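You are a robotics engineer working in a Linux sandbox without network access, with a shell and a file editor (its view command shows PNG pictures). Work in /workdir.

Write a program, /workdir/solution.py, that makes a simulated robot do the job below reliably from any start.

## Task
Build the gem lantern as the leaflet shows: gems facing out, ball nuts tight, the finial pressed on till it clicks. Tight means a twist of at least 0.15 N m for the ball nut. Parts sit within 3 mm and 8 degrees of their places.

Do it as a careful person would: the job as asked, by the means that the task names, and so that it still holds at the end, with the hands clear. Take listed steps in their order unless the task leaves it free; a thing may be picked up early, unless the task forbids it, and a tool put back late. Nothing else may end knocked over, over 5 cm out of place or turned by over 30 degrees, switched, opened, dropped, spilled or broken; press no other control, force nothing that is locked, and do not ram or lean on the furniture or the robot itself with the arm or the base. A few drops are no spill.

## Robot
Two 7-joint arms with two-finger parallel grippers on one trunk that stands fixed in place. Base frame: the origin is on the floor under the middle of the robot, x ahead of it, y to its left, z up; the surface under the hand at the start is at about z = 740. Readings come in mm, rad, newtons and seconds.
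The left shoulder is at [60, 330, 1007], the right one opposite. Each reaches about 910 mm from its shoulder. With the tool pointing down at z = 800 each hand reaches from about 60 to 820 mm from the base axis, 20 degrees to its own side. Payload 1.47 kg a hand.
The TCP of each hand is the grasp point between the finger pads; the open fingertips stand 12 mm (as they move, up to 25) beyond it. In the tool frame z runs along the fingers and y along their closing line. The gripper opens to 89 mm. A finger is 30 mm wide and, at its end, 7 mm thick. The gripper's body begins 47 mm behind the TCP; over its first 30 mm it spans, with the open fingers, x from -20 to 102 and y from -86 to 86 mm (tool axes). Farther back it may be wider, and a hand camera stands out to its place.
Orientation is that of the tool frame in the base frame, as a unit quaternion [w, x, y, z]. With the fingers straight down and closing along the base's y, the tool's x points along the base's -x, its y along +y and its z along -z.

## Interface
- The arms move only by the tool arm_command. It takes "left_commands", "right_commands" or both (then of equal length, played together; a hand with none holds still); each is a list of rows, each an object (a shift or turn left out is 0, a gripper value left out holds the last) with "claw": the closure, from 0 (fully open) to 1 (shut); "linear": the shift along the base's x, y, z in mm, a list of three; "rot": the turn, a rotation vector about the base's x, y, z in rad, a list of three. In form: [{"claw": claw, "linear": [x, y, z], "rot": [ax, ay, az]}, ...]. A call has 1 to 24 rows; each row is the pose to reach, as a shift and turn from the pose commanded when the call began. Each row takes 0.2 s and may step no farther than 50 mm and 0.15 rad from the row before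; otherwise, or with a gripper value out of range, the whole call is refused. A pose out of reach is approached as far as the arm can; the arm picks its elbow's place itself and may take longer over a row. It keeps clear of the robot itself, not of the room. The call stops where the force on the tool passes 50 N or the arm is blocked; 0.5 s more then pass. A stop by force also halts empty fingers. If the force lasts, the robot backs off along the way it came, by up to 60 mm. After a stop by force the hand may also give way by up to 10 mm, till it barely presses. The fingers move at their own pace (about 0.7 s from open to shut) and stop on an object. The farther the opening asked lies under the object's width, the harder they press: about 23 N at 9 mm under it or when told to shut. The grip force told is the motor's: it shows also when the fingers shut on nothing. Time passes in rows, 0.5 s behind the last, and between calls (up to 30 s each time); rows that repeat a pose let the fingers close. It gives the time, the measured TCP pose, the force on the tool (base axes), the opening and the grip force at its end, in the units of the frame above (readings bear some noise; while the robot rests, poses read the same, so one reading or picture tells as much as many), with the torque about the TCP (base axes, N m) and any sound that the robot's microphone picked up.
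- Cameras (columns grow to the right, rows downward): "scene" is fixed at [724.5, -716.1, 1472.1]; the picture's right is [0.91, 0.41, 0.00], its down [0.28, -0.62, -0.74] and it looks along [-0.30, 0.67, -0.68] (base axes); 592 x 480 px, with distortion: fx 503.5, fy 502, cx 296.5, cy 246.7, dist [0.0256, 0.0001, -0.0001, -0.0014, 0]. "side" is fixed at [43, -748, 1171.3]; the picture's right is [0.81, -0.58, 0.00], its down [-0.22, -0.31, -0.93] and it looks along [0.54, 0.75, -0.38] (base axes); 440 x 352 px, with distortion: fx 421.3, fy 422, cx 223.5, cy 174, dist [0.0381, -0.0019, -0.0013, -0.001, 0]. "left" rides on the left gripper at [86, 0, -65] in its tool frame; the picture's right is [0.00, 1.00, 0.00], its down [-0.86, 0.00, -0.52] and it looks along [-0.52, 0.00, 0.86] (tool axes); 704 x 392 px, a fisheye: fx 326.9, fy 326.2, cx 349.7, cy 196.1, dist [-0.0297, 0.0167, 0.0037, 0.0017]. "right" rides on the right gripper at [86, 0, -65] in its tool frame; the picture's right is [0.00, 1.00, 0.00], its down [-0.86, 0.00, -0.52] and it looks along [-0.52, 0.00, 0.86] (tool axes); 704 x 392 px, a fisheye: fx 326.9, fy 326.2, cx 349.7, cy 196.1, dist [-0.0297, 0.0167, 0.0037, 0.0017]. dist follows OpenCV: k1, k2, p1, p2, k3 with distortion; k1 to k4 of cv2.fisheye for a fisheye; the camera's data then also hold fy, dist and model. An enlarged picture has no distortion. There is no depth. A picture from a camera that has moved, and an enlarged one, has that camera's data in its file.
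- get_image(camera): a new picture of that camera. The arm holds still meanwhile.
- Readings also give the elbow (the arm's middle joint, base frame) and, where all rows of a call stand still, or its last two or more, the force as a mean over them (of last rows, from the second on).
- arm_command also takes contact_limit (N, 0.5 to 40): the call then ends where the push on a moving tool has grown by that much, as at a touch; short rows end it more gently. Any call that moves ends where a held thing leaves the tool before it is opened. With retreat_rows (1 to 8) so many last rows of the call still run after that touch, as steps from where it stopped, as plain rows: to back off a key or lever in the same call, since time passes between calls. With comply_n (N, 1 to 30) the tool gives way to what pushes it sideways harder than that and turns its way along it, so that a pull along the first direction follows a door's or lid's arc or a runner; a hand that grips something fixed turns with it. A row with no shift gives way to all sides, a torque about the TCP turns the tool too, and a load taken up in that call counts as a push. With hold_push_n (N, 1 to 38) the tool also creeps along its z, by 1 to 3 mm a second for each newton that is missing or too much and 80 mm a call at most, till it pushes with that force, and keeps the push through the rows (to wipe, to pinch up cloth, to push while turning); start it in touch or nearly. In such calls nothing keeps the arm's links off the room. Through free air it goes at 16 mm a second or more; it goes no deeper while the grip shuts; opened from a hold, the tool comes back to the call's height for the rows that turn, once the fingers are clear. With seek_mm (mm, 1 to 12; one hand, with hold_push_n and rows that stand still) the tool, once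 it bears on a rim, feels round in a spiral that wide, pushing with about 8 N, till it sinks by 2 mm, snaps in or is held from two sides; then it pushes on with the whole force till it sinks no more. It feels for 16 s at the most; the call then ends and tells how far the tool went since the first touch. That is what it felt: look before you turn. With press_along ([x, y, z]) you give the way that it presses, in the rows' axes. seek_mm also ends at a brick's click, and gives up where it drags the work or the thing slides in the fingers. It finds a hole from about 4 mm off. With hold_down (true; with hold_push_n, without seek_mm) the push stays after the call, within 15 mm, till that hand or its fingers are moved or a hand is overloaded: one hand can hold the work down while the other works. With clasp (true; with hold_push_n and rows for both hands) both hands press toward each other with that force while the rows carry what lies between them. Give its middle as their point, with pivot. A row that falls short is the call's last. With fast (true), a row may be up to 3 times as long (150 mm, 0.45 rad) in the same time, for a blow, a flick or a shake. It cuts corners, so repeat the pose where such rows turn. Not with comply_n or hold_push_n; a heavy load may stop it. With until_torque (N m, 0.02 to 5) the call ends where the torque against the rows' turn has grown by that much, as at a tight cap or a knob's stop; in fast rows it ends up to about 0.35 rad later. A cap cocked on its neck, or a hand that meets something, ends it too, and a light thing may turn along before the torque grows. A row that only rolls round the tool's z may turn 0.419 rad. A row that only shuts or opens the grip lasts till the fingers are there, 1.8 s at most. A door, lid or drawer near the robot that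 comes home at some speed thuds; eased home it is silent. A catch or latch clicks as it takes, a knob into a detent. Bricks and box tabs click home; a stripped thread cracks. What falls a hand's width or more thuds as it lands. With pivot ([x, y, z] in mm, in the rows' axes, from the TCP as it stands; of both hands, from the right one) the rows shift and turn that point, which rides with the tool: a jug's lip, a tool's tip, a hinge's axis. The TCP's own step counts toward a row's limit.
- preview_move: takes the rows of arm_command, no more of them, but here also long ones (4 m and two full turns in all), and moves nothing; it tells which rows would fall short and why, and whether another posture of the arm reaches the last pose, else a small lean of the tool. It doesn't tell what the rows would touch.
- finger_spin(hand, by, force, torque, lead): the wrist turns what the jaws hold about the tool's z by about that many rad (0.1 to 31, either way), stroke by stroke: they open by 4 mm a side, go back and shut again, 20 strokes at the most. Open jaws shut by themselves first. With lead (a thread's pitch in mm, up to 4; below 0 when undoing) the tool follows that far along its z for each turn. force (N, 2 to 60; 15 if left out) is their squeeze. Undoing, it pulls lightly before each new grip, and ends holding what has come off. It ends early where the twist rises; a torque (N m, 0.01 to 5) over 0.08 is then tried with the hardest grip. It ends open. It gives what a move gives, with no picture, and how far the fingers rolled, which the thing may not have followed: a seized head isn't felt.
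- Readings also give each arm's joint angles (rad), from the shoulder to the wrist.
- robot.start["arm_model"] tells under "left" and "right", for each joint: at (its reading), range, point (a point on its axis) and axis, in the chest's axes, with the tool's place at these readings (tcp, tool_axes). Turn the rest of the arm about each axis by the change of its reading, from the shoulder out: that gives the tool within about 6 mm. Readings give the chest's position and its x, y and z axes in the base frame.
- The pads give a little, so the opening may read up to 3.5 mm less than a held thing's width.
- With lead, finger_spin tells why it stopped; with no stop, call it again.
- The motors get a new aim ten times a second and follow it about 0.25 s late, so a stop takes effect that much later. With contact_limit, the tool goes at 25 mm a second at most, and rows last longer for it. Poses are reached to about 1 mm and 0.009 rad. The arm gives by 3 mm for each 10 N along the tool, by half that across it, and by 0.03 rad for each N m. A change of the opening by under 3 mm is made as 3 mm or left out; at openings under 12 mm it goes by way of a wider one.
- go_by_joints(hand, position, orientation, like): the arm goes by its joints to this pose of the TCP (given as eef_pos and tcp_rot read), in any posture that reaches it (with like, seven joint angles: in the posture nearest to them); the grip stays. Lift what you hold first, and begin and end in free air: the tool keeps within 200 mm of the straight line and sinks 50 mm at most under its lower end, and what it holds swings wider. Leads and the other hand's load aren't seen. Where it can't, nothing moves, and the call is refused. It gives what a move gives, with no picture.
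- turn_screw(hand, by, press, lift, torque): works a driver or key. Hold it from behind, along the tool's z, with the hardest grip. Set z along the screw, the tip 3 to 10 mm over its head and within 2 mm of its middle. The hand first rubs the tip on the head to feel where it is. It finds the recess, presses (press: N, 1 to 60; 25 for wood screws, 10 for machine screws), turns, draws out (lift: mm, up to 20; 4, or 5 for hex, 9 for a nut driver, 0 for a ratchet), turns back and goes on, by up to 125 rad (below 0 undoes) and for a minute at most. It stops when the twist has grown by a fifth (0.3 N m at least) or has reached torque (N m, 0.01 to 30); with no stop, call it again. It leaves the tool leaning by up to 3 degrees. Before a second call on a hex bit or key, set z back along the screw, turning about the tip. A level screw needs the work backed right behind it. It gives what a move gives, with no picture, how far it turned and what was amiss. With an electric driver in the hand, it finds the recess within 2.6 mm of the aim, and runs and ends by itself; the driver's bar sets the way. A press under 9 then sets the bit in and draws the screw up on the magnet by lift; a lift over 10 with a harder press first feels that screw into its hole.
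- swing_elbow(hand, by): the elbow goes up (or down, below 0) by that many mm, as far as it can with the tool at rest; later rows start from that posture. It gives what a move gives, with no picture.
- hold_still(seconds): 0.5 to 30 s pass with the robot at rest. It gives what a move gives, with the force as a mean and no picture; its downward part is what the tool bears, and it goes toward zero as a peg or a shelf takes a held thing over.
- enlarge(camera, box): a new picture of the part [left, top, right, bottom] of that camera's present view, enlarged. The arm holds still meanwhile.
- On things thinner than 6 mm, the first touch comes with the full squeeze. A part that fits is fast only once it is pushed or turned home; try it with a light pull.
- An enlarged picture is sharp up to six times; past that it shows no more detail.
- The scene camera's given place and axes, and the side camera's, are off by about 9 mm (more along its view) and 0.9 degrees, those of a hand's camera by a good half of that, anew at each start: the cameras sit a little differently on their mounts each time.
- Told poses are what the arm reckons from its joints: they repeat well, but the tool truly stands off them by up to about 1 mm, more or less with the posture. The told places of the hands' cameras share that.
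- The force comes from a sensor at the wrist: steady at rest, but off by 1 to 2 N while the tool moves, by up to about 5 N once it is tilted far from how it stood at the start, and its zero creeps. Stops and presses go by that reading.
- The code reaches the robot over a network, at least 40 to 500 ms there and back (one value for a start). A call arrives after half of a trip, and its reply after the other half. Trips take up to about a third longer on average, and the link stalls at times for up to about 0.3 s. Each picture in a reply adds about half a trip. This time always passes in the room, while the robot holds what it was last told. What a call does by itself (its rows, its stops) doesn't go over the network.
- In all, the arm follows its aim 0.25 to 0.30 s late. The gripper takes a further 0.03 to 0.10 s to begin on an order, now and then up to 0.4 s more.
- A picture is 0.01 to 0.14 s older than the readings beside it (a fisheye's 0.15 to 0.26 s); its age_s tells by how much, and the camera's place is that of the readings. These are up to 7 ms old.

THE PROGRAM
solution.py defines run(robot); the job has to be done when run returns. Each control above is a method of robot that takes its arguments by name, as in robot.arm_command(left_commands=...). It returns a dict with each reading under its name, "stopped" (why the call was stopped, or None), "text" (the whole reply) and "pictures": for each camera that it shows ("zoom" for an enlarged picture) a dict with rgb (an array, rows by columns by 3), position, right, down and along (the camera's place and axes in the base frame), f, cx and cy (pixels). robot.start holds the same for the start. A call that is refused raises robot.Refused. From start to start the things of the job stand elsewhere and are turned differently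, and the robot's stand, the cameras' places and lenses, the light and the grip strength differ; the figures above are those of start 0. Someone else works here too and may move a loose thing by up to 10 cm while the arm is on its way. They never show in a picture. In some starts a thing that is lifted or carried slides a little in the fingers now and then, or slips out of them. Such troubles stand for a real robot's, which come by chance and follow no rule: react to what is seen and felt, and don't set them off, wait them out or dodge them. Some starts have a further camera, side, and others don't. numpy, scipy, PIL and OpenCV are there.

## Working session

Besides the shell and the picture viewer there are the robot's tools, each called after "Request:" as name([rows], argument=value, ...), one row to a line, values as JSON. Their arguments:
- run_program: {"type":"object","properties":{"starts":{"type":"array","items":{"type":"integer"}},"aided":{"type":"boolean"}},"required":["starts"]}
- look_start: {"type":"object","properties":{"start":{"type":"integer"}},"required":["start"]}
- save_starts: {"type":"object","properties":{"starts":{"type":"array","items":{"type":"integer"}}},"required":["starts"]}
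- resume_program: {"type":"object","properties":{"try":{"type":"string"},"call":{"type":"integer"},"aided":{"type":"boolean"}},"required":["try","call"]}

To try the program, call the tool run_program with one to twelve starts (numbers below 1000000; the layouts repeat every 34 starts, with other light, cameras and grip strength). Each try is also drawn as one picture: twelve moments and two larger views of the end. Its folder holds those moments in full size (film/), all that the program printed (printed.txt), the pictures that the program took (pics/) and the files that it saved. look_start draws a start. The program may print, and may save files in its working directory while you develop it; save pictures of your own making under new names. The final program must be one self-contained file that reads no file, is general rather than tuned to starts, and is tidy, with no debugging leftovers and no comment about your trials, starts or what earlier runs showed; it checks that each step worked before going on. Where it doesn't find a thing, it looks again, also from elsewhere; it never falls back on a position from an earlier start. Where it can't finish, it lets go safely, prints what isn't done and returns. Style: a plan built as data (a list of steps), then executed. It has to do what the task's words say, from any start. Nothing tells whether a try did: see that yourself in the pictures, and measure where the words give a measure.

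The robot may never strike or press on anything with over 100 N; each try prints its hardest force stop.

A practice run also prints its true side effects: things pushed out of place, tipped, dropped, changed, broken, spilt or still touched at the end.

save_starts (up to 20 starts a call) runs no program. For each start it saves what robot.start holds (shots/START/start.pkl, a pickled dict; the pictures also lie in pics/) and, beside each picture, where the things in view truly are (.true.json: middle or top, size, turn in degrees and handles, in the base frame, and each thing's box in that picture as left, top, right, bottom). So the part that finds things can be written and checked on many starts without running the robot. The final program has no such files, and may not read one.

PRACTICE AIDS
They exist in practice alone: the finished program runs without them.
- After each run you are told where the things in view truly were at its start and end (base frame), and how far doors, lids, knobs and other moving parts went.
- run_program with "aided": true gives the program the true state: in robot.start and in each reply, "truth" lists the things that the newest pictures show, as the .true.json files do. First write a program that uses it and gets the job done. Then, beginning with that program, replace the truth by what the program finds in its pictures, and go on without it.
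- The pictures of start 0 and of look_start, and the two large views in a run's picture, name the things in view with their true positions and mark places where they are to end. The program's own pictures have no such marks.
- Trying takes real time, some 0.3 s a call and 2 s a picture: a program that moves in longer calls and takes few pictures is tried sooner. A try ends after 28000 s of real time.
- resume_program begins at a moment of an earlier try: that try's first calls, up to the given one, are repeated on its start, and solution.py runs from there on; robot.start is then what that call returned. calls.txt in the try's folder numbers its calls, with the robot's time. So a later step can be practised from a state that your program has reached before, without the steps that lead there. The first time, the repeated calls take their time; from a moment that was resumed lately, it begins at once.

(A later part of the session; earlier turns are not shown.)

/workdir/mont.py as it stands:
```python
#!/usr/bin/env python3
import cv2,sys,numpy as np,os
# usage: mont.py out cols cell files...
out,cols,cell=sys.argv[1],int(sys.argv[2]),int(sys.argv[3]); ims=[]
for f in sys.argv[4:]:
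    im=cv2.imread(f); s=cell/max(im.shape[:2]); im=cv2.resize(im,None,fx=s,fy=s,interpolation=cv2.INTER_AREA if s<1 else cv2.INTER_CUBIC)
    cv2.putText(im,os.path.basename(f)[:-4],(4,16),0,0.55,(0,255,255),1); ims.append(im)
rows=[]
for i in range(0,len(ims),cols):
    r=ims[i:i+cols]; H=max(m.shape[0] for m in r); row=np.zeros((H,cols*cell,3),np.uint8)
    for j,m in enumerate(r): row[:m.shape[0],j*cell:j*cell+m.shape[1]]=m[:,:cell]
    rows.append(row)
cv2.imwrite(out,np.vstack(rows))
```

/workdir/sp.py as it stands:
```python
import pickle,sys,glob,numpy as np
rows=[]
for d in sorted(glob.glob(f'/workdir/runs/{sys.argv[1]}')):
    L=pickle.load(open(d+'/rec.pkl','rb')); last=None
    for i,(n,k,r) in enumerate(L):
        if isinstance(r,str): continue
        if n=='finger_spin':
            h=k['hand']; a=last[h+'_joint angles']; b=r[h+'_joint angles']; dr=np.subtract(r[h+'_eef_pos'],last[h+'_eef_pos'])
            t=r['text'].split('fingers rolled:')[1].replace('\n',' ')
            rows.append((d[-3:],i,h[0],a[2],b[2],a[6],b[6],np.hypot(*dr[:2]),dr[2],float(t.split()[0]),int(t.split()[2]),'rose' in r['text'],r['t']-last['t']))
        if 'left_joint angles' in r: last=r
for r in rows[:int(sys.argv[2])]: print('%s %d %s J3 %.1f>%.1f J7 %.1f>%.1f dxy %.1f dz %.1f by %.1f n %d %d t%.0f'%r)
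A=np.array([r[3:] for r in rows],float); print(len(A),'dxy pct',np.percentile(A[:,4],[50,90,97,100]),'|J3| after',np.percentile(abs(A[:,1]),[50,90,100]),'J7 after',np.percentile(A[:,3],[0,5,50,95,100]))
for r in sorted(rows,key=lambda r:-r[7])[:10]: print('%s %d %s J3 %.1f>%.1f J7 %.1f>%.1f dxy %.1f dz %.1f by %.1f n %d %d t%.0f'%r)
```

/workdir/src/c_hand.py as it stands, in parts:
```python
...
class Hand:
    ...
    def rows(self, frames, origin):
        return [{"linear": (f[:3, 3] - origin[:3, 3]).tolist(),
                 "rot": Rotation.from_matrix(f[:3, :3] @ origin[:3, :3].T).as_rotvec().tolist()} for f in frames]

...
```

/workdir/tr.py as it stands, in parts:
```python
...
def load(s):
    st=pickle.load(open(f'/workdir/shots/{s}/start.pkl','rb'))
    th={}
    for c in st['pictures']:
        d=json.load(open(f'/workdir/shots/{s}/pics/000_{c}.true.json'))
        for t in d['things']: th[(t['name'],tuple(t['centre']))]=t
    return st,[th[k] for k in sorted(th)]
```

```bash
cd /workdir && cat runs/027_start136/notes.txt; ls runs/027_start136 runs/027_start136/pics | head -60
```

```text
STEP 25 0 exp 1
see pane left [536.91 184.48 741.5 ] [0.45 2.36 0.  ] 90.0 0.96 d001
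touch [-0.21 -0.45 -0.07] [-0.1  0.   1.5]
push [-1.6  0.4  6.8]
slid [0.5 2.3 6.5] [ -3.61 -13.75  -0.87]
see pane left [533.63 170.69 741.5 ] [-0.79 -6.29  0.  ] 90.0 0.98 d002
touch [-0.01 -0.21  0.03] [ 0.  -0.3  1. ]
push [-2.7  0.5 16.7]
slid [-4.4  2.9 18.6] [ -2.91 -14.21  -0.07]
see pane left [532.07 157.29 741.5 ] [ 0.94 -5.9   0.  ] 90.0 0.98 d003
tool [471.68 169.36 761.47] [ 0.69 -0.14 -0.71] 190.02 97.19 0.7
see pane left [531.57 156.48 741.29] [-0.51 -0.81 -0.21] 90.0 0.96 d004
met False [ 0.03 -0.24  0.13] [ 0.6 -0.2  0.6]
pinch 76.8 [-0.8  0.5  3.5] 28.0
lift 76.8 [ 0.1 -0.4  0. ]
up 76.8 [ 0.7   0.01 -0.71]
v d005
v d006
runs/027_start136:
calls.txt
d001.jpg
d002.jpg
d003.jpg
d004.jpg
d005.jpg
d006.jpg
film
film.png
notes.txt
pics
printed.txt
rec.pkl
solution.py
steps.pkl

runs/027_start136/pics:
620_zoom.json
620_zoom.png
628_zoom.json
628_zoom.png
637_zoom.json
637_zoom.png
641_zoom.json
641_zoom.png
646_zoom.json
646_zoom.png
650_zoom.json
650_zoom.png
654_zoom.json
654_zoom.png
```

View /workdir/runs/027_start136/film.png

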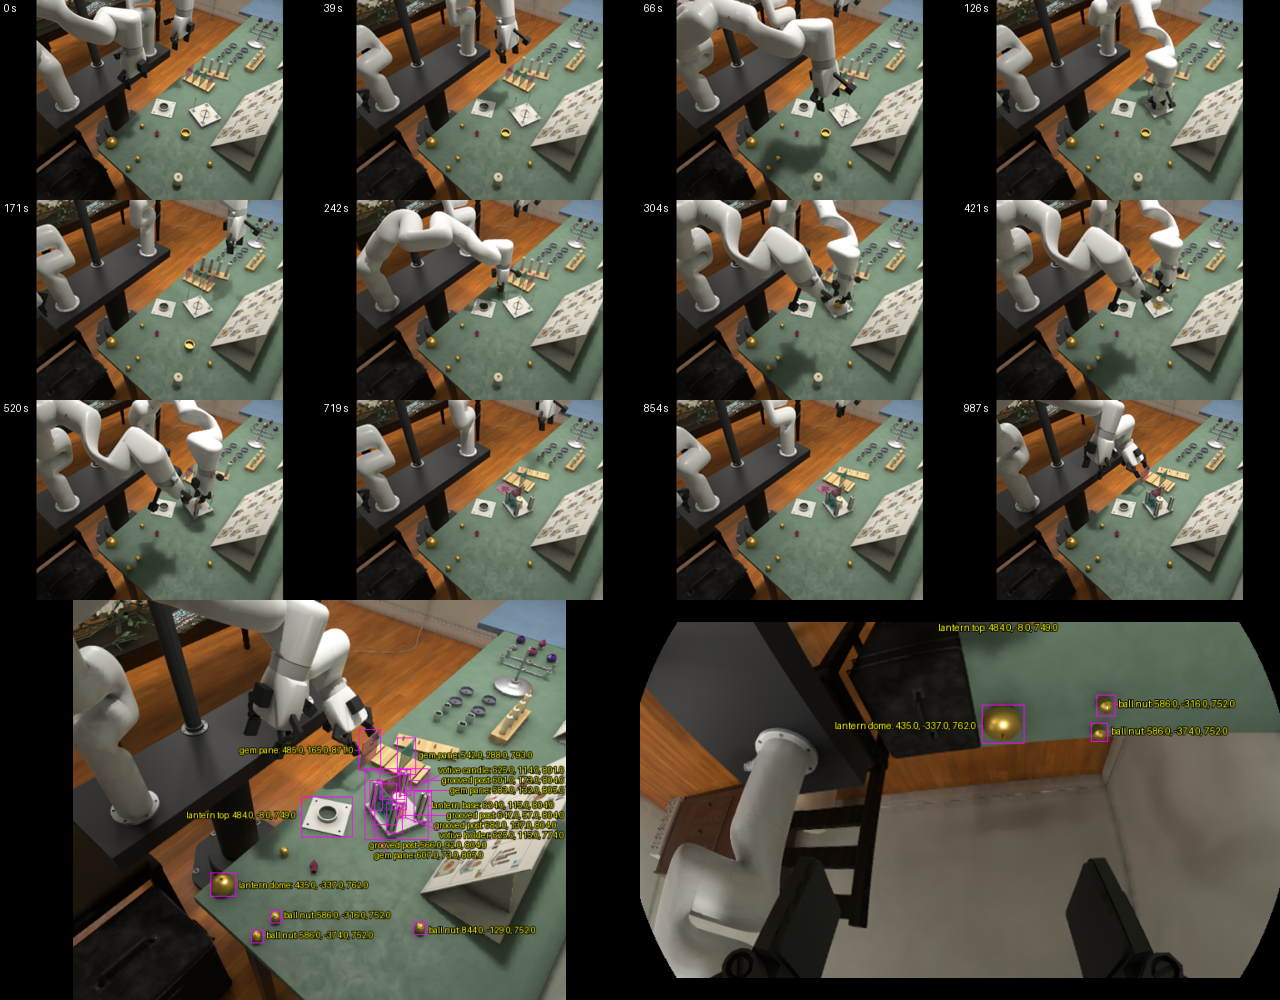

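```bash
cd /workdir && python3 mont.py tmp/m.jpg 3 500 runs/027_start136/d00[1-6].jpg
```

```text
(no output)
```

View /workdir/tmp/m.jpg

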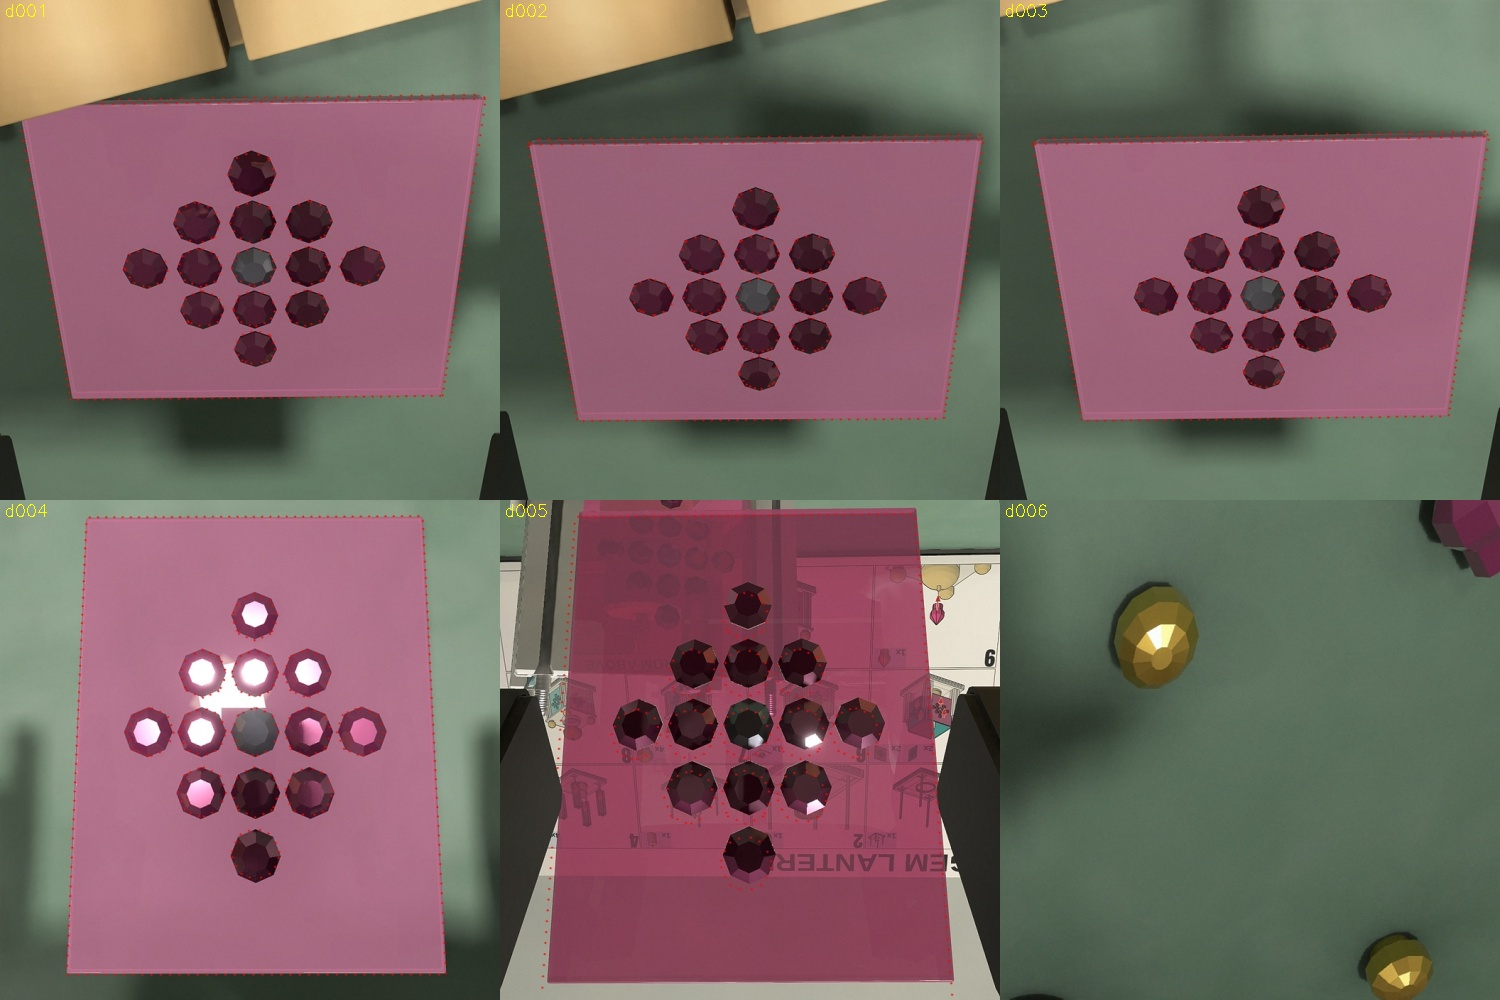

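```bash
cd /workdir && cat jj.py tmp/ed.py res.py calls.py; grep -n "TROUBLE\|STEP" runs/026_start149/notes.txt | tail -12 | cut -c1-260
```

```text
import pickle,sys,glob,numpy as np
L=pickle.load(open(glob.glob(f'/workdir/runs/{sys.argv[1]}')[0]+'/rec.pkl','rb')); h=sys.argv[2]; last=None
a=int(sys.argv[3]) if len(sys.argv)>3 else 0; b=int(sys.argv[4]) if len(sys.argv)>4 else 10**6
for i,(n,k,r) in enumerate(L):
    if isinstance(r,str) or h+'_joint angles' not in r or not a<=i<=b: continue
    j=np.array(r[h+'_joint angles'])
    if last is None or np.abs(j-last).max()>0.6: print(i,n[:5],np.round(r[h+'_eef_pos']).astype(int).tolist(),np.round(j,2).tolist(),np.round(r[h+'_elbow']).astype(int).tolist()); last=j

def sub(path,*pairs):
    path='/workdir/src/'+path; s=open(path).read()
    for a,b in pairs:
        assert s.count(a)==1,(path,a,s.count(a))
        s=s.replace(a,b)
    open(path,'w').write(s)
def fn(path,start,end,new):
    """replace from start marker up to (not including) end marker"""
    path='/workdir/src/'+path; s=open(path).read()
    assert s.count(start)==1,(start,s.count(start))
    i=s.index(start); j=s.index(end,i+len(start)) if end else len(s)
    open(path,'w').write(s[:i]+new+s[j:])
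# res.py run step [last] [as_step]: appends the state before that step to solution.py; prints the call to resume at
import sys,pickle,glob,zlib,base64,os
d=glob.glob('/workdir/runs/'+sys.argv[1])[0]; k=int(sys.argv[2]); last=int(sys.argv[3]) if len(sys.argv)>3 else 99
if os.path.exists(d+'/steps.pkl'): call,st=[(c,s) for c,s,i in pickle.load(open(d+'/steps.pkl','rb')) if i==k][0]
else: call,st=pickle.load(open(d+'/cap.pkl','rb'))['steps'][k]
start=pickle.load(open(d+'/rec.pkl','rb'))[0][2]
first=int(sys.argv[4]) if len(sys.argv)>4 else k
open('/workdir/solution.py','a').write('\n_RESUME=%r\n'%base64.b64encode(zlib.compress(pickle.dumps((first,last,start,st)))))
print(os.path.basename(d),'call',call+len(open(d+'/calls.txt').readlines())-len(pickle.load(open(d+'/rec.pkl','rb')))+1)
import pickle,sys,glob,numpy as np
from scipy.spatial.transform import Rotation as R
L=pickle.load(open(glob.glob(f'/workdir/runs/{sys.argv[1]}')[0]+'/rec.pkl','rb')); a=int(sys.argv[2]); b=int(sys.argv[3]) if len(sys.argv)>3 else len(L)
for i in range(len(L))[a:b]:
    n,k,r=L[i]
    if isinstance(r,str): print(i,n,'REFUSED',r); continue
    if n=='enlarge': print(i,'look',k['camera']); continue
    if n=='hold_still': continue
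    h=k.get('hand') or ('left' if 'left_commands' in k else 'right'); rows=k.get(h+'_commands',[{}])
    M=R.from_quat(np.roll(r[h+'_tcp_rot'],-1)).as_matrix()
    print(i,r['t'],h[0],n[:6] if n!='arm_command' else len(rows),{q:v for q,v in k.items() if 'commands' not in q and q!='hand'} or '',np.round(rows[-1].get('linear',[rows[-1].get('claw',0)]),1).tolist(),r[h+'_eef_pos'],'yaw %d tilt %d'%(np.degrees(np.arctan2(-M[0,1],M[1,1])),np.degrees(np.arccos(min(1,-M[2,2])))),'F',r[h+'_ft_force'],'w',r[h+'_gripper_width'],(r['stopped'] or '')[:110])
188:STEP 21 610 tighten 171
198:STEP 22 631 fit_part 174
207:STEP 23 660 fit_part 184
212:TROUBLE 1843.7 go_by_joints was refused: it found no way there; nothing moved
214:TROUBLE 1843.7 go_by_joints was refused: it found no way there; nothing moved
216:TROUBLE 1843.7 go_by_joints was refused: it found no way there; nothing moved
218:TROUBLE 1843.7 go_by_joints was refused: it found no way there; nothing moved
219:STEP 24 680 withdraw 189
220:TROUBLE 1843.7 go_by_joints was refused: it found no way there; nothing moved
221:TROUBLE 1843.7 go_by_joints was refused: it found no way there; nothing moved
222:TROUBLE 1843.7 go_by_joints was refused: it found no way there; nothing moved
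223:TROUBLE 1843.7 go_by_joints was refused: it found no way there; nothing moved
```

```bash
cd /workdir && python3 jj.py 026_start149 left 380 700 | cut -c1-120; python3 calls.py 026_start149 660 680 | cut -c1-170; python3 - <<'E'
import pickle
L=pickle.load(open('/workdir/runs/026_start149/rec.pkl','rb'))
print(L[0][2]['arm_model']['left']['range'])
E
```

```text
380 arm_c [527, 82, 836] [0.32, 0.36, 0.18, 1.98, -0.09, 0.81, -0.26] [201, 273, 1263]
388 arm_c [401, -196, 802] [0.8, 0.73, 0.25, 1.5, -0.2, 0.94, 0.56] [213, 153, 1191]
397 arm_c [495, 50, 921] [0.57, 0.2, -0.0, 1.93, 0.0, 1.01, 1.33] [152, 271, 1284]
419 arm_c [330, 520, 1046] [0.29, -0.69, -0.66, 2.27, -0.4, 1.46, -0.2] [-80, 405, 1259]
432 arm_c [452, 291, 1054] [-0.25, -0.34, 0.07, 2.2, 0.53, 1.32, 1.41] [14, 315, 1301]
452 arm_c [330, 520, 1046] [-0.18, -0.54, -0.33, 2.28, -0.18, 1.38, -0.44] [-50, 327, 1283]
487 arm_c [452, 290, 1054] [-0.26, -0.34, 0.07, 2.2, 0.53, 1.32, 1.41] [15, 314, 1301]
664 arm_c [355, -317, 812] [-1.37, -1.17, 2.37, 1.13, -0.11, 0.96, 1.63] [40, 44, 1087]
675 arm_c [343, 54, 1044] [-1.4, 0.58, 2.54, 2.32, -0.77, 1.29, 1.48] [110, 447, 1276]
676 arm_c [330, 520, 1046] [-1.95, 1.45, 2.36, 2.17, -0.96, 2.11, 0.44] [-11, 610, 1078]
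660 look right
661 1810.1 l 1  [0.6] [452.2, 290.3, 1053.6] yaw -80 tilt 27 F [-1.2, 0.5, -0.5] w 34.9 
662 1815.7 r 22  [-160.3, -555.1, 94.8] [334.4, -504.1, 1045.8] yaw 179 tilt 0 F [0.2, 0.7, 0.1] w 67.6 
663 1817.0 r 3  [-4.6, -16.0, 0.0] [329.5, -520.2, 1046.2] yaw 179 tilt 0 F [-0.2, 0.7, 0.6] w 67.6 
664 1822.2 l 22  [-97.4, -606.9, -240.8] [355.1, -316.7, 812.4] yaw -171 tilt 45 F [-1.2, 0.3, -0.2] w 34.9 
665 1823.2 l 2  [-0.6, -3.7, -1.5] [354.1, -320.8, 811.2] yaw -171 tilt 44 F [-1.3, 0.3, -0.1] w 34.9 
667 look left
668 1826.3 l 2  [-1.9, -0.6, -15.0] [352.0, -320.8, 796.3] yaw -176 tilt 45 F [-1.2, 0.2, -0.3] w 34.9 
669 1828.2 l 6 {'contact_limit': 5} [0.1, -0.6, -23.4] [352.4, -321.6, 772.4] yaw -176 tilt 45 F [-1.4, 0.2, -0.4] w 34.9 
671 look left
672 1830.9 l 1  [-0.8, 0.4, -4.0] [351.4, -321.6, 769.1] yaw -172 tilt 45 F [-1.7, 0.5, -0.1] w 34.9 
673 1831.9 l 1  [0.9] [351.4, -321.5, 768.9] yaw -172 tilt 45 F [-1.6, 0.6, -0.2] w 20.8 
674 1834.0 l swing_ {'by': 200} [0] [351.3, -321.8, 769.1] yaw -172 tilt 44 F [-1.2, -0.2, -0.5] w 20.8 
675 1839.8 l 22  [-9.5, 376.0, 274.7] [342.7, 54.5, 1043.5] yaw -175 tilt 24 F [-1.5, 0.0, -0.6] w 20.8 
676 1843.7 l 16  [-11.8, 465.8, 2.2] [330.2, 520.1, 1046.2] yaw 179 tilt 0 F [-1.7, 0.0, -0.6] w 20.8 
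677 go_by_joints REFUSED it found no way there; nothing moved
678 go_by_joints REFUSED it found no way there; nothing moved
679 go_by_joints REFUSED it found no way there; nothing moved
[[-3.05433, 3.05433], [-2.02458, 2.05949], [-3.05433, 3.05433], [-0.05236, 3.15905], [-3.05433, 3.05433], [-1.65806, 3.10669], [-3.05433, 3.05433]]
```

```bash
cd /workdir && python3 - <<'E'
import pickle,glob,numpy as np
for d in sorted(glob.glob('runs/026_*')):
    L=pickle.load(open(d+'/rec.pkl','rb')); out=[]
    for h in ('left','right'):
        J=np.array([r[h+'_joint angles'] for n,k,r in L if not isinstance(r,str) and h+'_joint angles' in r])
        out.append('%s J3 %.2f J1 %.2f J5 %.2f J7 %.2f'%(h[0],*np.abs(J[:,[2,0,4,6]]).max(0)))
    print(d[-3:],len(L),out,sum(n=='go_by_joints' for n,k,r in L),sum(n=='swing_elbow' for n,k,r in L))
E
cat runs/026_start138/notes.txt | grep -A14 "STEP 15" | cut -c1-330; python3 sp.py '026_start14[45]' 16 | cut -c1-200
```

```text
136 565 ['l J3 0.69 J1 0.67 J5 0.51 J7 2.70', 'r J3 0.89 J1 1.45 J5 0.51 J7 2.47'] 0 17
137 518 ['l J3 0.85 J1 1.27 J5 0.88 J7 2.94', 'r J3 0.63 J1 0.65 J5 0.43 J7 2.46'] 0 6
138 571 ['l J3 2.71 J1 2.47 J5 1.61 J7 3.08', 'r J3 0.83 J1 1.44 J5 0.48 J7 2.60'] 1 5
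139 748 ['l J3 1.09 J1 1.33 J5 0.62 J7 2.88', 'r J3 0.87 J1 1.44 J5 1.11 J7 2.69'] 0 6
140 792 ['l J3 0.62 J1 0.74 J5 0.77 J7 2.67', 'r J3 0.66 J1 0.73 J5 1.22 J7 2.62'] 0 4
142 522 ['l J3 0.62 J1 0.69 J5 0.50 J7 2.68', 'r J3 0.90 J1 1.45 J5 0.54 J7 2.69'] 0 5
144 758 ['l J3 0.70 J1 1.08 J5 2.61 J7 2.78', 'r J3 0.55 J1 0.56 J5 0.43 J7 2.53'] 0 4
145 774 ['l J3 0.65 J1 1.07 J5 0.51 J7 2.42', 'r J3 2.79 J1 2.53 J5 1.19 J7 2.48'] 0 12
146 748 ['l J3 2.63 J1 2.57 J5 1.81 J7 2.74', 'r J3 1.00 J1 1.64 J5 0.63 J7 2.70'] 1 6
147 776 ['l J3 0.79 J1 1.14 J5 0.55 J7 2.59', 'r J3 0.66 J1 0.84 J5 0.48 J7 2.46'] 0 4
149 685 ['l J3 2.92 J1 1.95 J5 0.96 J7 2.42', 'r J3 0.88 J1 1.45 J5 0.67 J7 2.58'] 8 7
154 789 ['l J3 1.11 J1 1.35 J5 0.64 J7 2.76', 'r J3 0.88 J1 0.86 J5 1.49 J7 2.81'] 0 8
STEP 15 488 tighten 142
see nut left [647.52 132.48 863.35] [-0.59  0.54  0.  ] 0.0 1.0 d067
see nut left [647.34 132.25 863.22] [-0.17 -0.23 -0.13] 0.0 0.94 d068
spin fingers rolled: 14.992 | strokes: 6
see nut left [647.73 131.17 861.84] [ 0.39 -1.08 -1.38] 0.0 0.86 d069
spin fingers rolled: 14.992 | strokes: 7
see nut left [648.39 131.8  859.69] [ 0.66  0.63 -2.15] 0.0 0.92 d070
spin fingers rolled: 9.791 | strokes: 8
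see nut left [648.48 133.67 858.21] [ 0.08  1.87 -1.48] 0.0 1.0 d071
spin fingers rolled: 0.175 | strokes: 2 | stopped: the twist at the wrist rose to the torque asked for
see nut left [647.92 134.63 858.4 ] [-0.55  0.96  0.18] 0.0 0.97 d072
 nut z [-0.19  2.69  0.15]
STEP 16 513 fit_part 145
plan nut 3.17 left None
see nut left [ 445.59 -164.17  740.  ] [-0.11  0.25  0.  ] 0.0 1.0 d073
144 486 l J3 0.3>0.5 J7 0.8>-1.6 dxy 0.2 dz -0.8 by 15.0 n 6 0 t50
144 490 l J3 0.5>0.4 J7 -1.6>-0.9 dxy 0.6 dz -1.2 by 15.0 n 7 0 t59
144 494 l J3 0.4>0.5 J7 -0.9>-1.8 dxy 0.8 dz -0.8 by 7.7 n 5 1 t36
144 543 l J3 0.7>0.6 J7 1.3>-1.2 dxy 1.3 dz -0.9 by 15.0 n 6 0 t50
144 547 l J3 0.6>0.3 J7 -1.2>-0.5 dxy 0.7 dz -1.2 by 15.0 n 7 0 t58
144 551 l J3 0.3>0.4 J7 -0.5>-1.5 dxy 0.6 dz -1.2 by 8.0 n 5 1 t36
144 598 l J3 -0.1>0.4 J7 0.8>-1.5 dxy 1.3 dz -2.6 by 15.0 n 6 0 t50
144 602 l J3 0.4>0.2 J7 -1.5>-0.8 dxy 0.9 dz -1.5 by 15.0 n 6 0 t57
144 606 l J3 0.2>0.4 J7 -0.8>-1.6 dxy 1.5 dz -1.5 by 7.5 n 5 1 t36
144 651 l J3 -0.2>0.3 J7 0.6>-1.6 dxy 1.2 dz -1.1 by 15.0 n 6 0 t50
144 655 l J3 0.3>0.2 J7 -1.6>-1.0 dxy 1.3 dz -1.1 by 15.0 n 6 0 t58
144 659 l J3 0.2>0.0 J7 -1.0>-0.0 dxy 1.5 dz -0.5 by 8.3 n 6 1 t43
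145 506 l J3 0.3>0.2 J7 0.7>-1.8 dxy 1.7 dz -2.6 by 15.0 n 6 0 t49
145 510 l J3 0.2>0.2 J7 -1.8>-1.1 dxy 1.4 dz -1.9 by 15.0 n 6 0 t58
145 514 l J3 0.2>0.2 J7 -1.1>0.1 dxy 0.7 dz -1.4 by 7.9 n 6 1 t43
145 557 r J3 0.6>0.4 J7 1.3>0.5 dxy 1.1 dz -1.7 by 15.0 n 7 0 t57
24 dxy pct [1.17008771 1.90734062 2.13517708 2.40831892] |J3| after [0.3235 0.4948 0.625 ] J7 after [-1.784  -1.7697 -0.955   0.7945  0.997 ]
145 561 r J3 0.4>0.4 J7 0.5>-0.2 dxy 2.4 dz -2.0 by 15.0 n 7 0 t57
145 565 r J3 0.4>0.3 J7 -0.2>0.6 dxy 2.0 dz -1.7 by 7.9 n 5 1 t35
145 615 r J3 0.3>0.1 J7 0.2>1.0 dxy 2.0 dz -0.5 by 7.8 n 5 1 t35
145 506 l J3 0.3>0.2 J7 0.7>-1.8 dxy 1.7 dz -2.6 by 15.0 n 6 0 t49
145 671 l J3 0.3>0.4 J7 -0.7>-1.7 dxy 1.6 dz -0.9 by 7.5 n 5 1 t35
144 606 l J3 0.2>0.4 J7 -0.8>-1.6 dxy 1.5 dz -1.5 by 7.5 n 5 1 t36
144 659 l J3 0.2>0.0 J7 -1.0>-0.0 dxy 1.5 dz -0.5 by 8.3 n 6 1 t43
145 510 l J3 0.2>0.2 J7 -1.8>-1.1 dxy 1.4 dz -1.9 by 15.0 n 6 0 t58
144 598 l J3 -0.1>0.4 J7 0.8>-1.5 dxy 1.3 dz -2.6 by 15.0 n 6 0 t50
144 655 l J3 0.3>0.2 J7 -1.6>-1.0 dxy 1.3 dz -1.1 by 15.0 n 6 0 t58
```

```bash
cd /workdir && python3 - <<'E'
import pickle,glob,numpy as np
for s,h in ((138,'left'),(145,'right'),(146,'left')):
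    L=pickle.load(open(f'runs/026_start{s}/rec.pkl','rb'))
    R=[(i,n,r) for i,(n,k,r) in enumerate(L) if not isinstance(r,str) and h+'_joint angles' in r]
    j=[k for k,(i,n,r) in enumerate(R) if abs(r[h+'_joint angles'][2])>1.7][0]
    last=None;rows=[]
    for i,n,r in R[:j+1]:
        J=np.array(r[h+'_joint angles'])
        if last is None or np.abs(J-last).max()>0.15 or n=='swing_elbow': rows.append((s,i,n[:5],np.round(r[h+'_eef_pos']).astype(int).tolist(),J.round(2).tolist(),np.round(r[h+'_elbow']).astype(int).tolist())); last=J
    for q in rows[-4:]: print(*q)
E
python3 jj.py 026_start138 left 470 571 | cut -c1-120
```

```text
138 0 start [575, 270, 996] [2.09, -0.56, -1.69, 1.75, -0.57, 1.35, -2.62] [185, 443, 1252]
138 3 swing [575, 270, 1046] [2.29, -0.27, -2.04, 1.64, -0.24, 1.38, -2.85] [161, 374, 1283]
145 715 arm_c [392, -208, 769] [-0.18, 0.25, 0.15, 2.51, 0.99, 0.91, 0.5] [181, -344, 1278]
145 722 arm_c [388, -212, 797] [-0.18, 0.08, 0.14, 2.63, 1.13, 0.89, 0.56] [135, -336, 1295]
145 728 arm_c [442, -4, 960] [-0.08, -0.25, 0.86, 2.52, 0.65, 0.17, 0.49] [24, -287, 1299]
145 729 arm_c [467, 92, 961] [-0.93, -0.48, 1.75, 2.26, 0.02, 0.14, 0.69] [15, -184, 1262]
146 157 arm_c [556, 109, 855] [-0.36, 0.54, 0.89, 1.88, -0.51, 0.96, 2.06] [242, 355, 1241]
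146 166 arm_c [515, 382, 902] [-1.42, 0.15, 1.34, 2.19, -0.18, 0.91, 0.25] [119, 378, 1295]
146 170 arm_c [515, 382, 842] [-1.22, 0.34, 1.13, 2.24, -0.42, 0.8, 0.42] [145, 424, 1276]
146 175 arm_c [534, 24, 980] [-1.74, -0.54, 2.06, 1.58, 0.49, 1.33, -0.01] [134, 167, 1245]
470 arm_c [647, 131, 922] [0.38, 0.46, 0.03, 1.6, -0.3, 0.99, 1.3] [224, 263, 1247]
498 finge [647, 132, 889] [0.05, 0.6, 0.37, 1.48, -0.25, 1.1, -1.23] [265, 301, 1221]
502 finge [647, 132, 889] [0.18, 0.59, 0.21, 1.47, -0.16, 1.11, -0.58] [260, 283, 1222]
506 finge [647, 135, 888] [-0.48, 1.31, 1.61, 1.38, -1.33, 1.68, -3.08] [335, 413, 1086]
510 finge [648, 132, 886] [-0.46, 1.24, 1.53, 1.35, -1.25, 1.62, -0.2] [333, 406, 1100]
516 arm_c [444, -165, 817] [0.1, 1.18, 1.33, 1.61, -1.44, 1.35, 1.66] [329, 253, 1109]
545 arm_c [571, 94, 937] [-0.57, 1.08, 1.6, 1.62, -1.08, 1.57, 1.26] [305, 425, 1147]
553 finge [569, 95, 889] [-0.3, 0.54, 0.88, 1.76, -0.48, 1.06, -1.47] [243, 344, 1241]
561 finge [569, 99, 888] [-0.56, 1.38, 1.74, 1.68, -1.37, 1.73, -3.08] [329, 439, 1071]
```

```bash
cd /workdir && tail -22 runs/026_start138/notes.txt | cut -c1-200; python3 calls.py 026_start138 553 571 | cut -c1-210; python3 - <<'E'
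import pickle
L=pickle.load(open('/workdir/runs/026_start138/rec.pkl','rb'))
for i in (506,510,561): print(L[i][2]['left_torque'],L[i][2]['left_ft_force'],L[i][2]['t']-L[i-1][2]['t'],[k for k in L[i][2] if 'left' not in k and 'right' not in k])
E
```

```text
 align [ 0.76  2.73  0.29 -0.08  0.06 -0.38  0.22  0.03 -0.94  0.08 -0.01  0.62 -1.81  0.7   1.32] [0.78 0.67 0.83 0.78] d075
 close [-0.02 -0.07 -0.18  0.    0.   -0.01 -0.34  0.03  0.36  0.01 -0.   -0.01 -1.91  0.18  1.44] [0.86 0.74 0.8  0.8 ] d076
  down nut [0. 0.] [-1.26 -0.26  4.52] [-3.1 -0.4  4.4]
see nut left [569.61  93.5  862.59] [-1.24 -0.47 -0.17] 0.0 1.0 d077
STEP 17 543 tighten 159
see nut left [569.78  94.07 862.76] [-1.07  0.09  0.  ] 0.0 0.99 d078
see nut left [569.71  94.1  863.3 ] [-0.07  0.04  0.53] 0.0 0.89 d079
spin fingers rolled: 14.992 | strokes: 6
see nut left [569.54  93.52 861.89] [-0.17 -0.58 -1.41] 0.0 0.9 d080
spin fingers rolled: 14.992 | strokes: 7
see nut left [569.52  93.88 859.99] [-0.02  0.35 -1.89] 0.0 0.88 d081
spin fingers rolled: 9.599 | strokes: 8
see nut left [570.43  95.72 859.7 ] [ 0.91  1.85 -0.29] 0.0 0.36 d082
TROUBLE 1429.5 the nut is no longer where it was
TROUBLE 1431.8 the left arm stopped short: out of reach
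TROUBLE 1433.1 the left arm stopped short: out of reach
TROUBLE 1434.4 the left arm stopped short: out of reach
STEP 18 566 withdraw 162
TROUBLE 1435.8 the left arm stopped short: out of reach
TROUBLE 1437.0 the left arm stopped short: out of reach
TROUBLE 1438.1 the left arm stopped short: out of reach
TROUBLE 1439.3 the left arm stopped short: out of reach
553 1302.8 l finger {'by': 15, 'force': 15, 'torque': 0.25, 'lead': 0.8} [0] [569.0, 94.7, 889.3] yaw 52 tilt 0 F [0.2, -1.1, 1.0] w 34.8 
555 look left
556 1306.1 l 1  [0.2, -1.5, 0.5] [569.2, 93.6, 889.6] yaw 52 tilt 0 F [0.2, -1.2, 1.0] w 34.8 
557 1364.4 l finger {'by': 15, 'force': 15, 'torque': 0.25, 'lead': 0.8} [0] [568.5, 94.8, 888.1] yaw 92 tilt 1 F [-0.1, -1.1, 0.8] w 34.3 
559 look left
560 1367.6 l 1  [0.7, -1.3, -0.2] [569.8, 93.9, 888.4] yaw 92 tilt 1 F [-0.2, -1.4, 0.7] w 34.3 
561 1428.2 l finger {'by': 15, 'force': 15, 'torque': 0.25, 'lead': 0.8} [0] [568.7, 99.1, 888.0] yaw -62 tilt 1 F [0.1, -1.1, 0.7] w 33.5 
563 look left
564 1431.8 l 22  [-59.7, 105.3, 158.0] [568.5, 101.1, 908.0] yaw -61 tilt 1 F [-0.2, -0.9, 0.3] w 33.5 
565 1433.1 l 22  [-66.2, 116.3, 138.0] [568.7, 101.4, 935.7] yaw -61 tilt 0 F [0.1, -1.3, 0.7] w 33.5 
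566 1434.4 l 22  [-73.0, 128.0, 110.3] [568.5, 102.4, 953.6] yaw -61 tilt 1 F [0.1, -1.0, 0.7] w 33.5 
567 1435.8 l 22  [-72.9, 127.7, 92.4] [568.8, 103.8, 967.2] yaw -60 tilt 1 F [0.1, -1.1, 0.6] w 33.5 
568 1437.0 l 22  [-79.9, 139.2, 78.8] [568.7, 104.2, 977.8] yaw -60 tilt 1 F [0.3, -1.7, 0.8] w 33.5 
569 1438.1 l 22  [-79.8, 139.1, 68.2] [568.6, 105.0, 986.1] yaw -60 tilt 1 F [0.1, -0.9, 1.1] w 33.5 
570 1439.3 l 22  [-86.8, 151.0, 59.9] [567.7, 105.8, 1004.5] yaw -59 tilt 1 F [0.4, -1.0, 1.0] w 33.5 
[0.17, 0.06, 0.01] [0.3, -1.2, 0.9] 61.100000000000136 ['stopped', 'text', 't', 'chest position', 'chest axes', 'fingers rolled', 'strokes', 'pictures']
[0.17, 0.04, 0.02] [0.2, -1.2, 1.3] 20.09999999999991 ['stopped', 'text', 't', 'chest position', 'chest axes', 'fingers rolled', 'strokes', 'pictures']
[0.16, 0.02, 0.02] [0.1, -1.1, 0.7] 60.600000000000136 ['stopped', 'text', 't', 'chest position', 'chest axes', 'fingers rolled', 'strokes', 'pictures']
```

```bash
cd /workdir && python3 - <<'E'
import pickle,glob,numpy as np
for d in sorted(glob.glob('runs/0[12]*')):
    try: L=pickle.load(open(d+'/rec.pkl','rb'))
    except Exception: continue
    for i,(n,k,r) in enumerate(L):
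        if not isinstance(r,str) and r.get('stopped') and 'left the tool' in r['stopped']:
            h='left' if 'left_commands' in k else 'right'; p=L[i-1][2]
            print(d[5:],i,h,'from',p[h+'_eef_pos'],'w',p[h+'_gripper_width'],'moved',np.round(np.subtract(r[h+'_eef_pos'],p[h+'_eef_pos'])),'dt',round(r['t']-p['t'],1),r['text'].partition('heard:')[2][:40].replace('\n',' '))
E
grep -h -A3 "slipped" runs/02[06]*/notes.txt | grep -v "^--" | cut -c1-220 | head -30
```

```text
016_start14 240 left from [447.4, 342.5, 824.3] w 5.6 moved [ -0.   0. 144.] dt 1.9 
017_start14 398 left from [432.3, -275.4, 768.0] w 22.8 moved [17. 69. 98.] dt 2.7 
019_start5 64 right from [457.4, -246.4, 771.5] w 22.3 moved [-16.  64. 153.] dt 2.2  thud stopped in row 9 (right hand): the
020_start109 429 left from [463.8, 92.4, 771.1] w 22.8 moved [-51.  14. 152.] dt 2.5  thud stopped in row 8 (left hand): the 
026_start136 420 left from [445.3, 286.1, 824.2] w 5.7 moved [ -0.   1. 144.] dt 2.1 
026_start137 436 left from [504.9, -128.1, 769.5] w 22.3 moved [ -0.  -0. 152.] dt 2.7  thud stopped in row 6 (left hand): the 
027_start136 18 left from [484.2, 166.1, 761.9] w 66.9 moved [-2.  0. 12.] dt 0.8 
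TROUBLE 735.1 the nut slipped out of the fingers
nut [((0.95), 0.6, [466.0, 89.0], 0), ((0.85), (0.9), [466.0, 89.0], 0)]
plan nut 3.14 left None
see nut left [465.3   89.4  739.85] [-0.52  0.62 -0.15] 0.0 1.0 d058
TROUBLE 702.6 the pane slipped out of the fingers
pane rack [((0.73), 0.6, [521.0, 290.0], 0), ((0.72), (0.79), [521.0, 290.0], 0), ((0.36), (0.59), [478.0, 242.0], 0)]
pane [((0.25), (0.55), [445.0, 203.0], 4), ((0.24), (0.51), [535.0, 185.0], 2), ((0.42), (0.51), [484.0, 154.0], 0)]
plan pane 3.16 left None
TROUBLE 907.0 the nut slipped out of the fingers
nut [((0.7), 0.6, [509.0, -128.0], 0), ((0.73), (0.88), [509.0, -127.0], 0)]
plan nut 3.03 left None
see nut left [ 508.73 -127.47  740.  ] [-0.12 -0.11  0.  ] 0.0 0.7 d058
```

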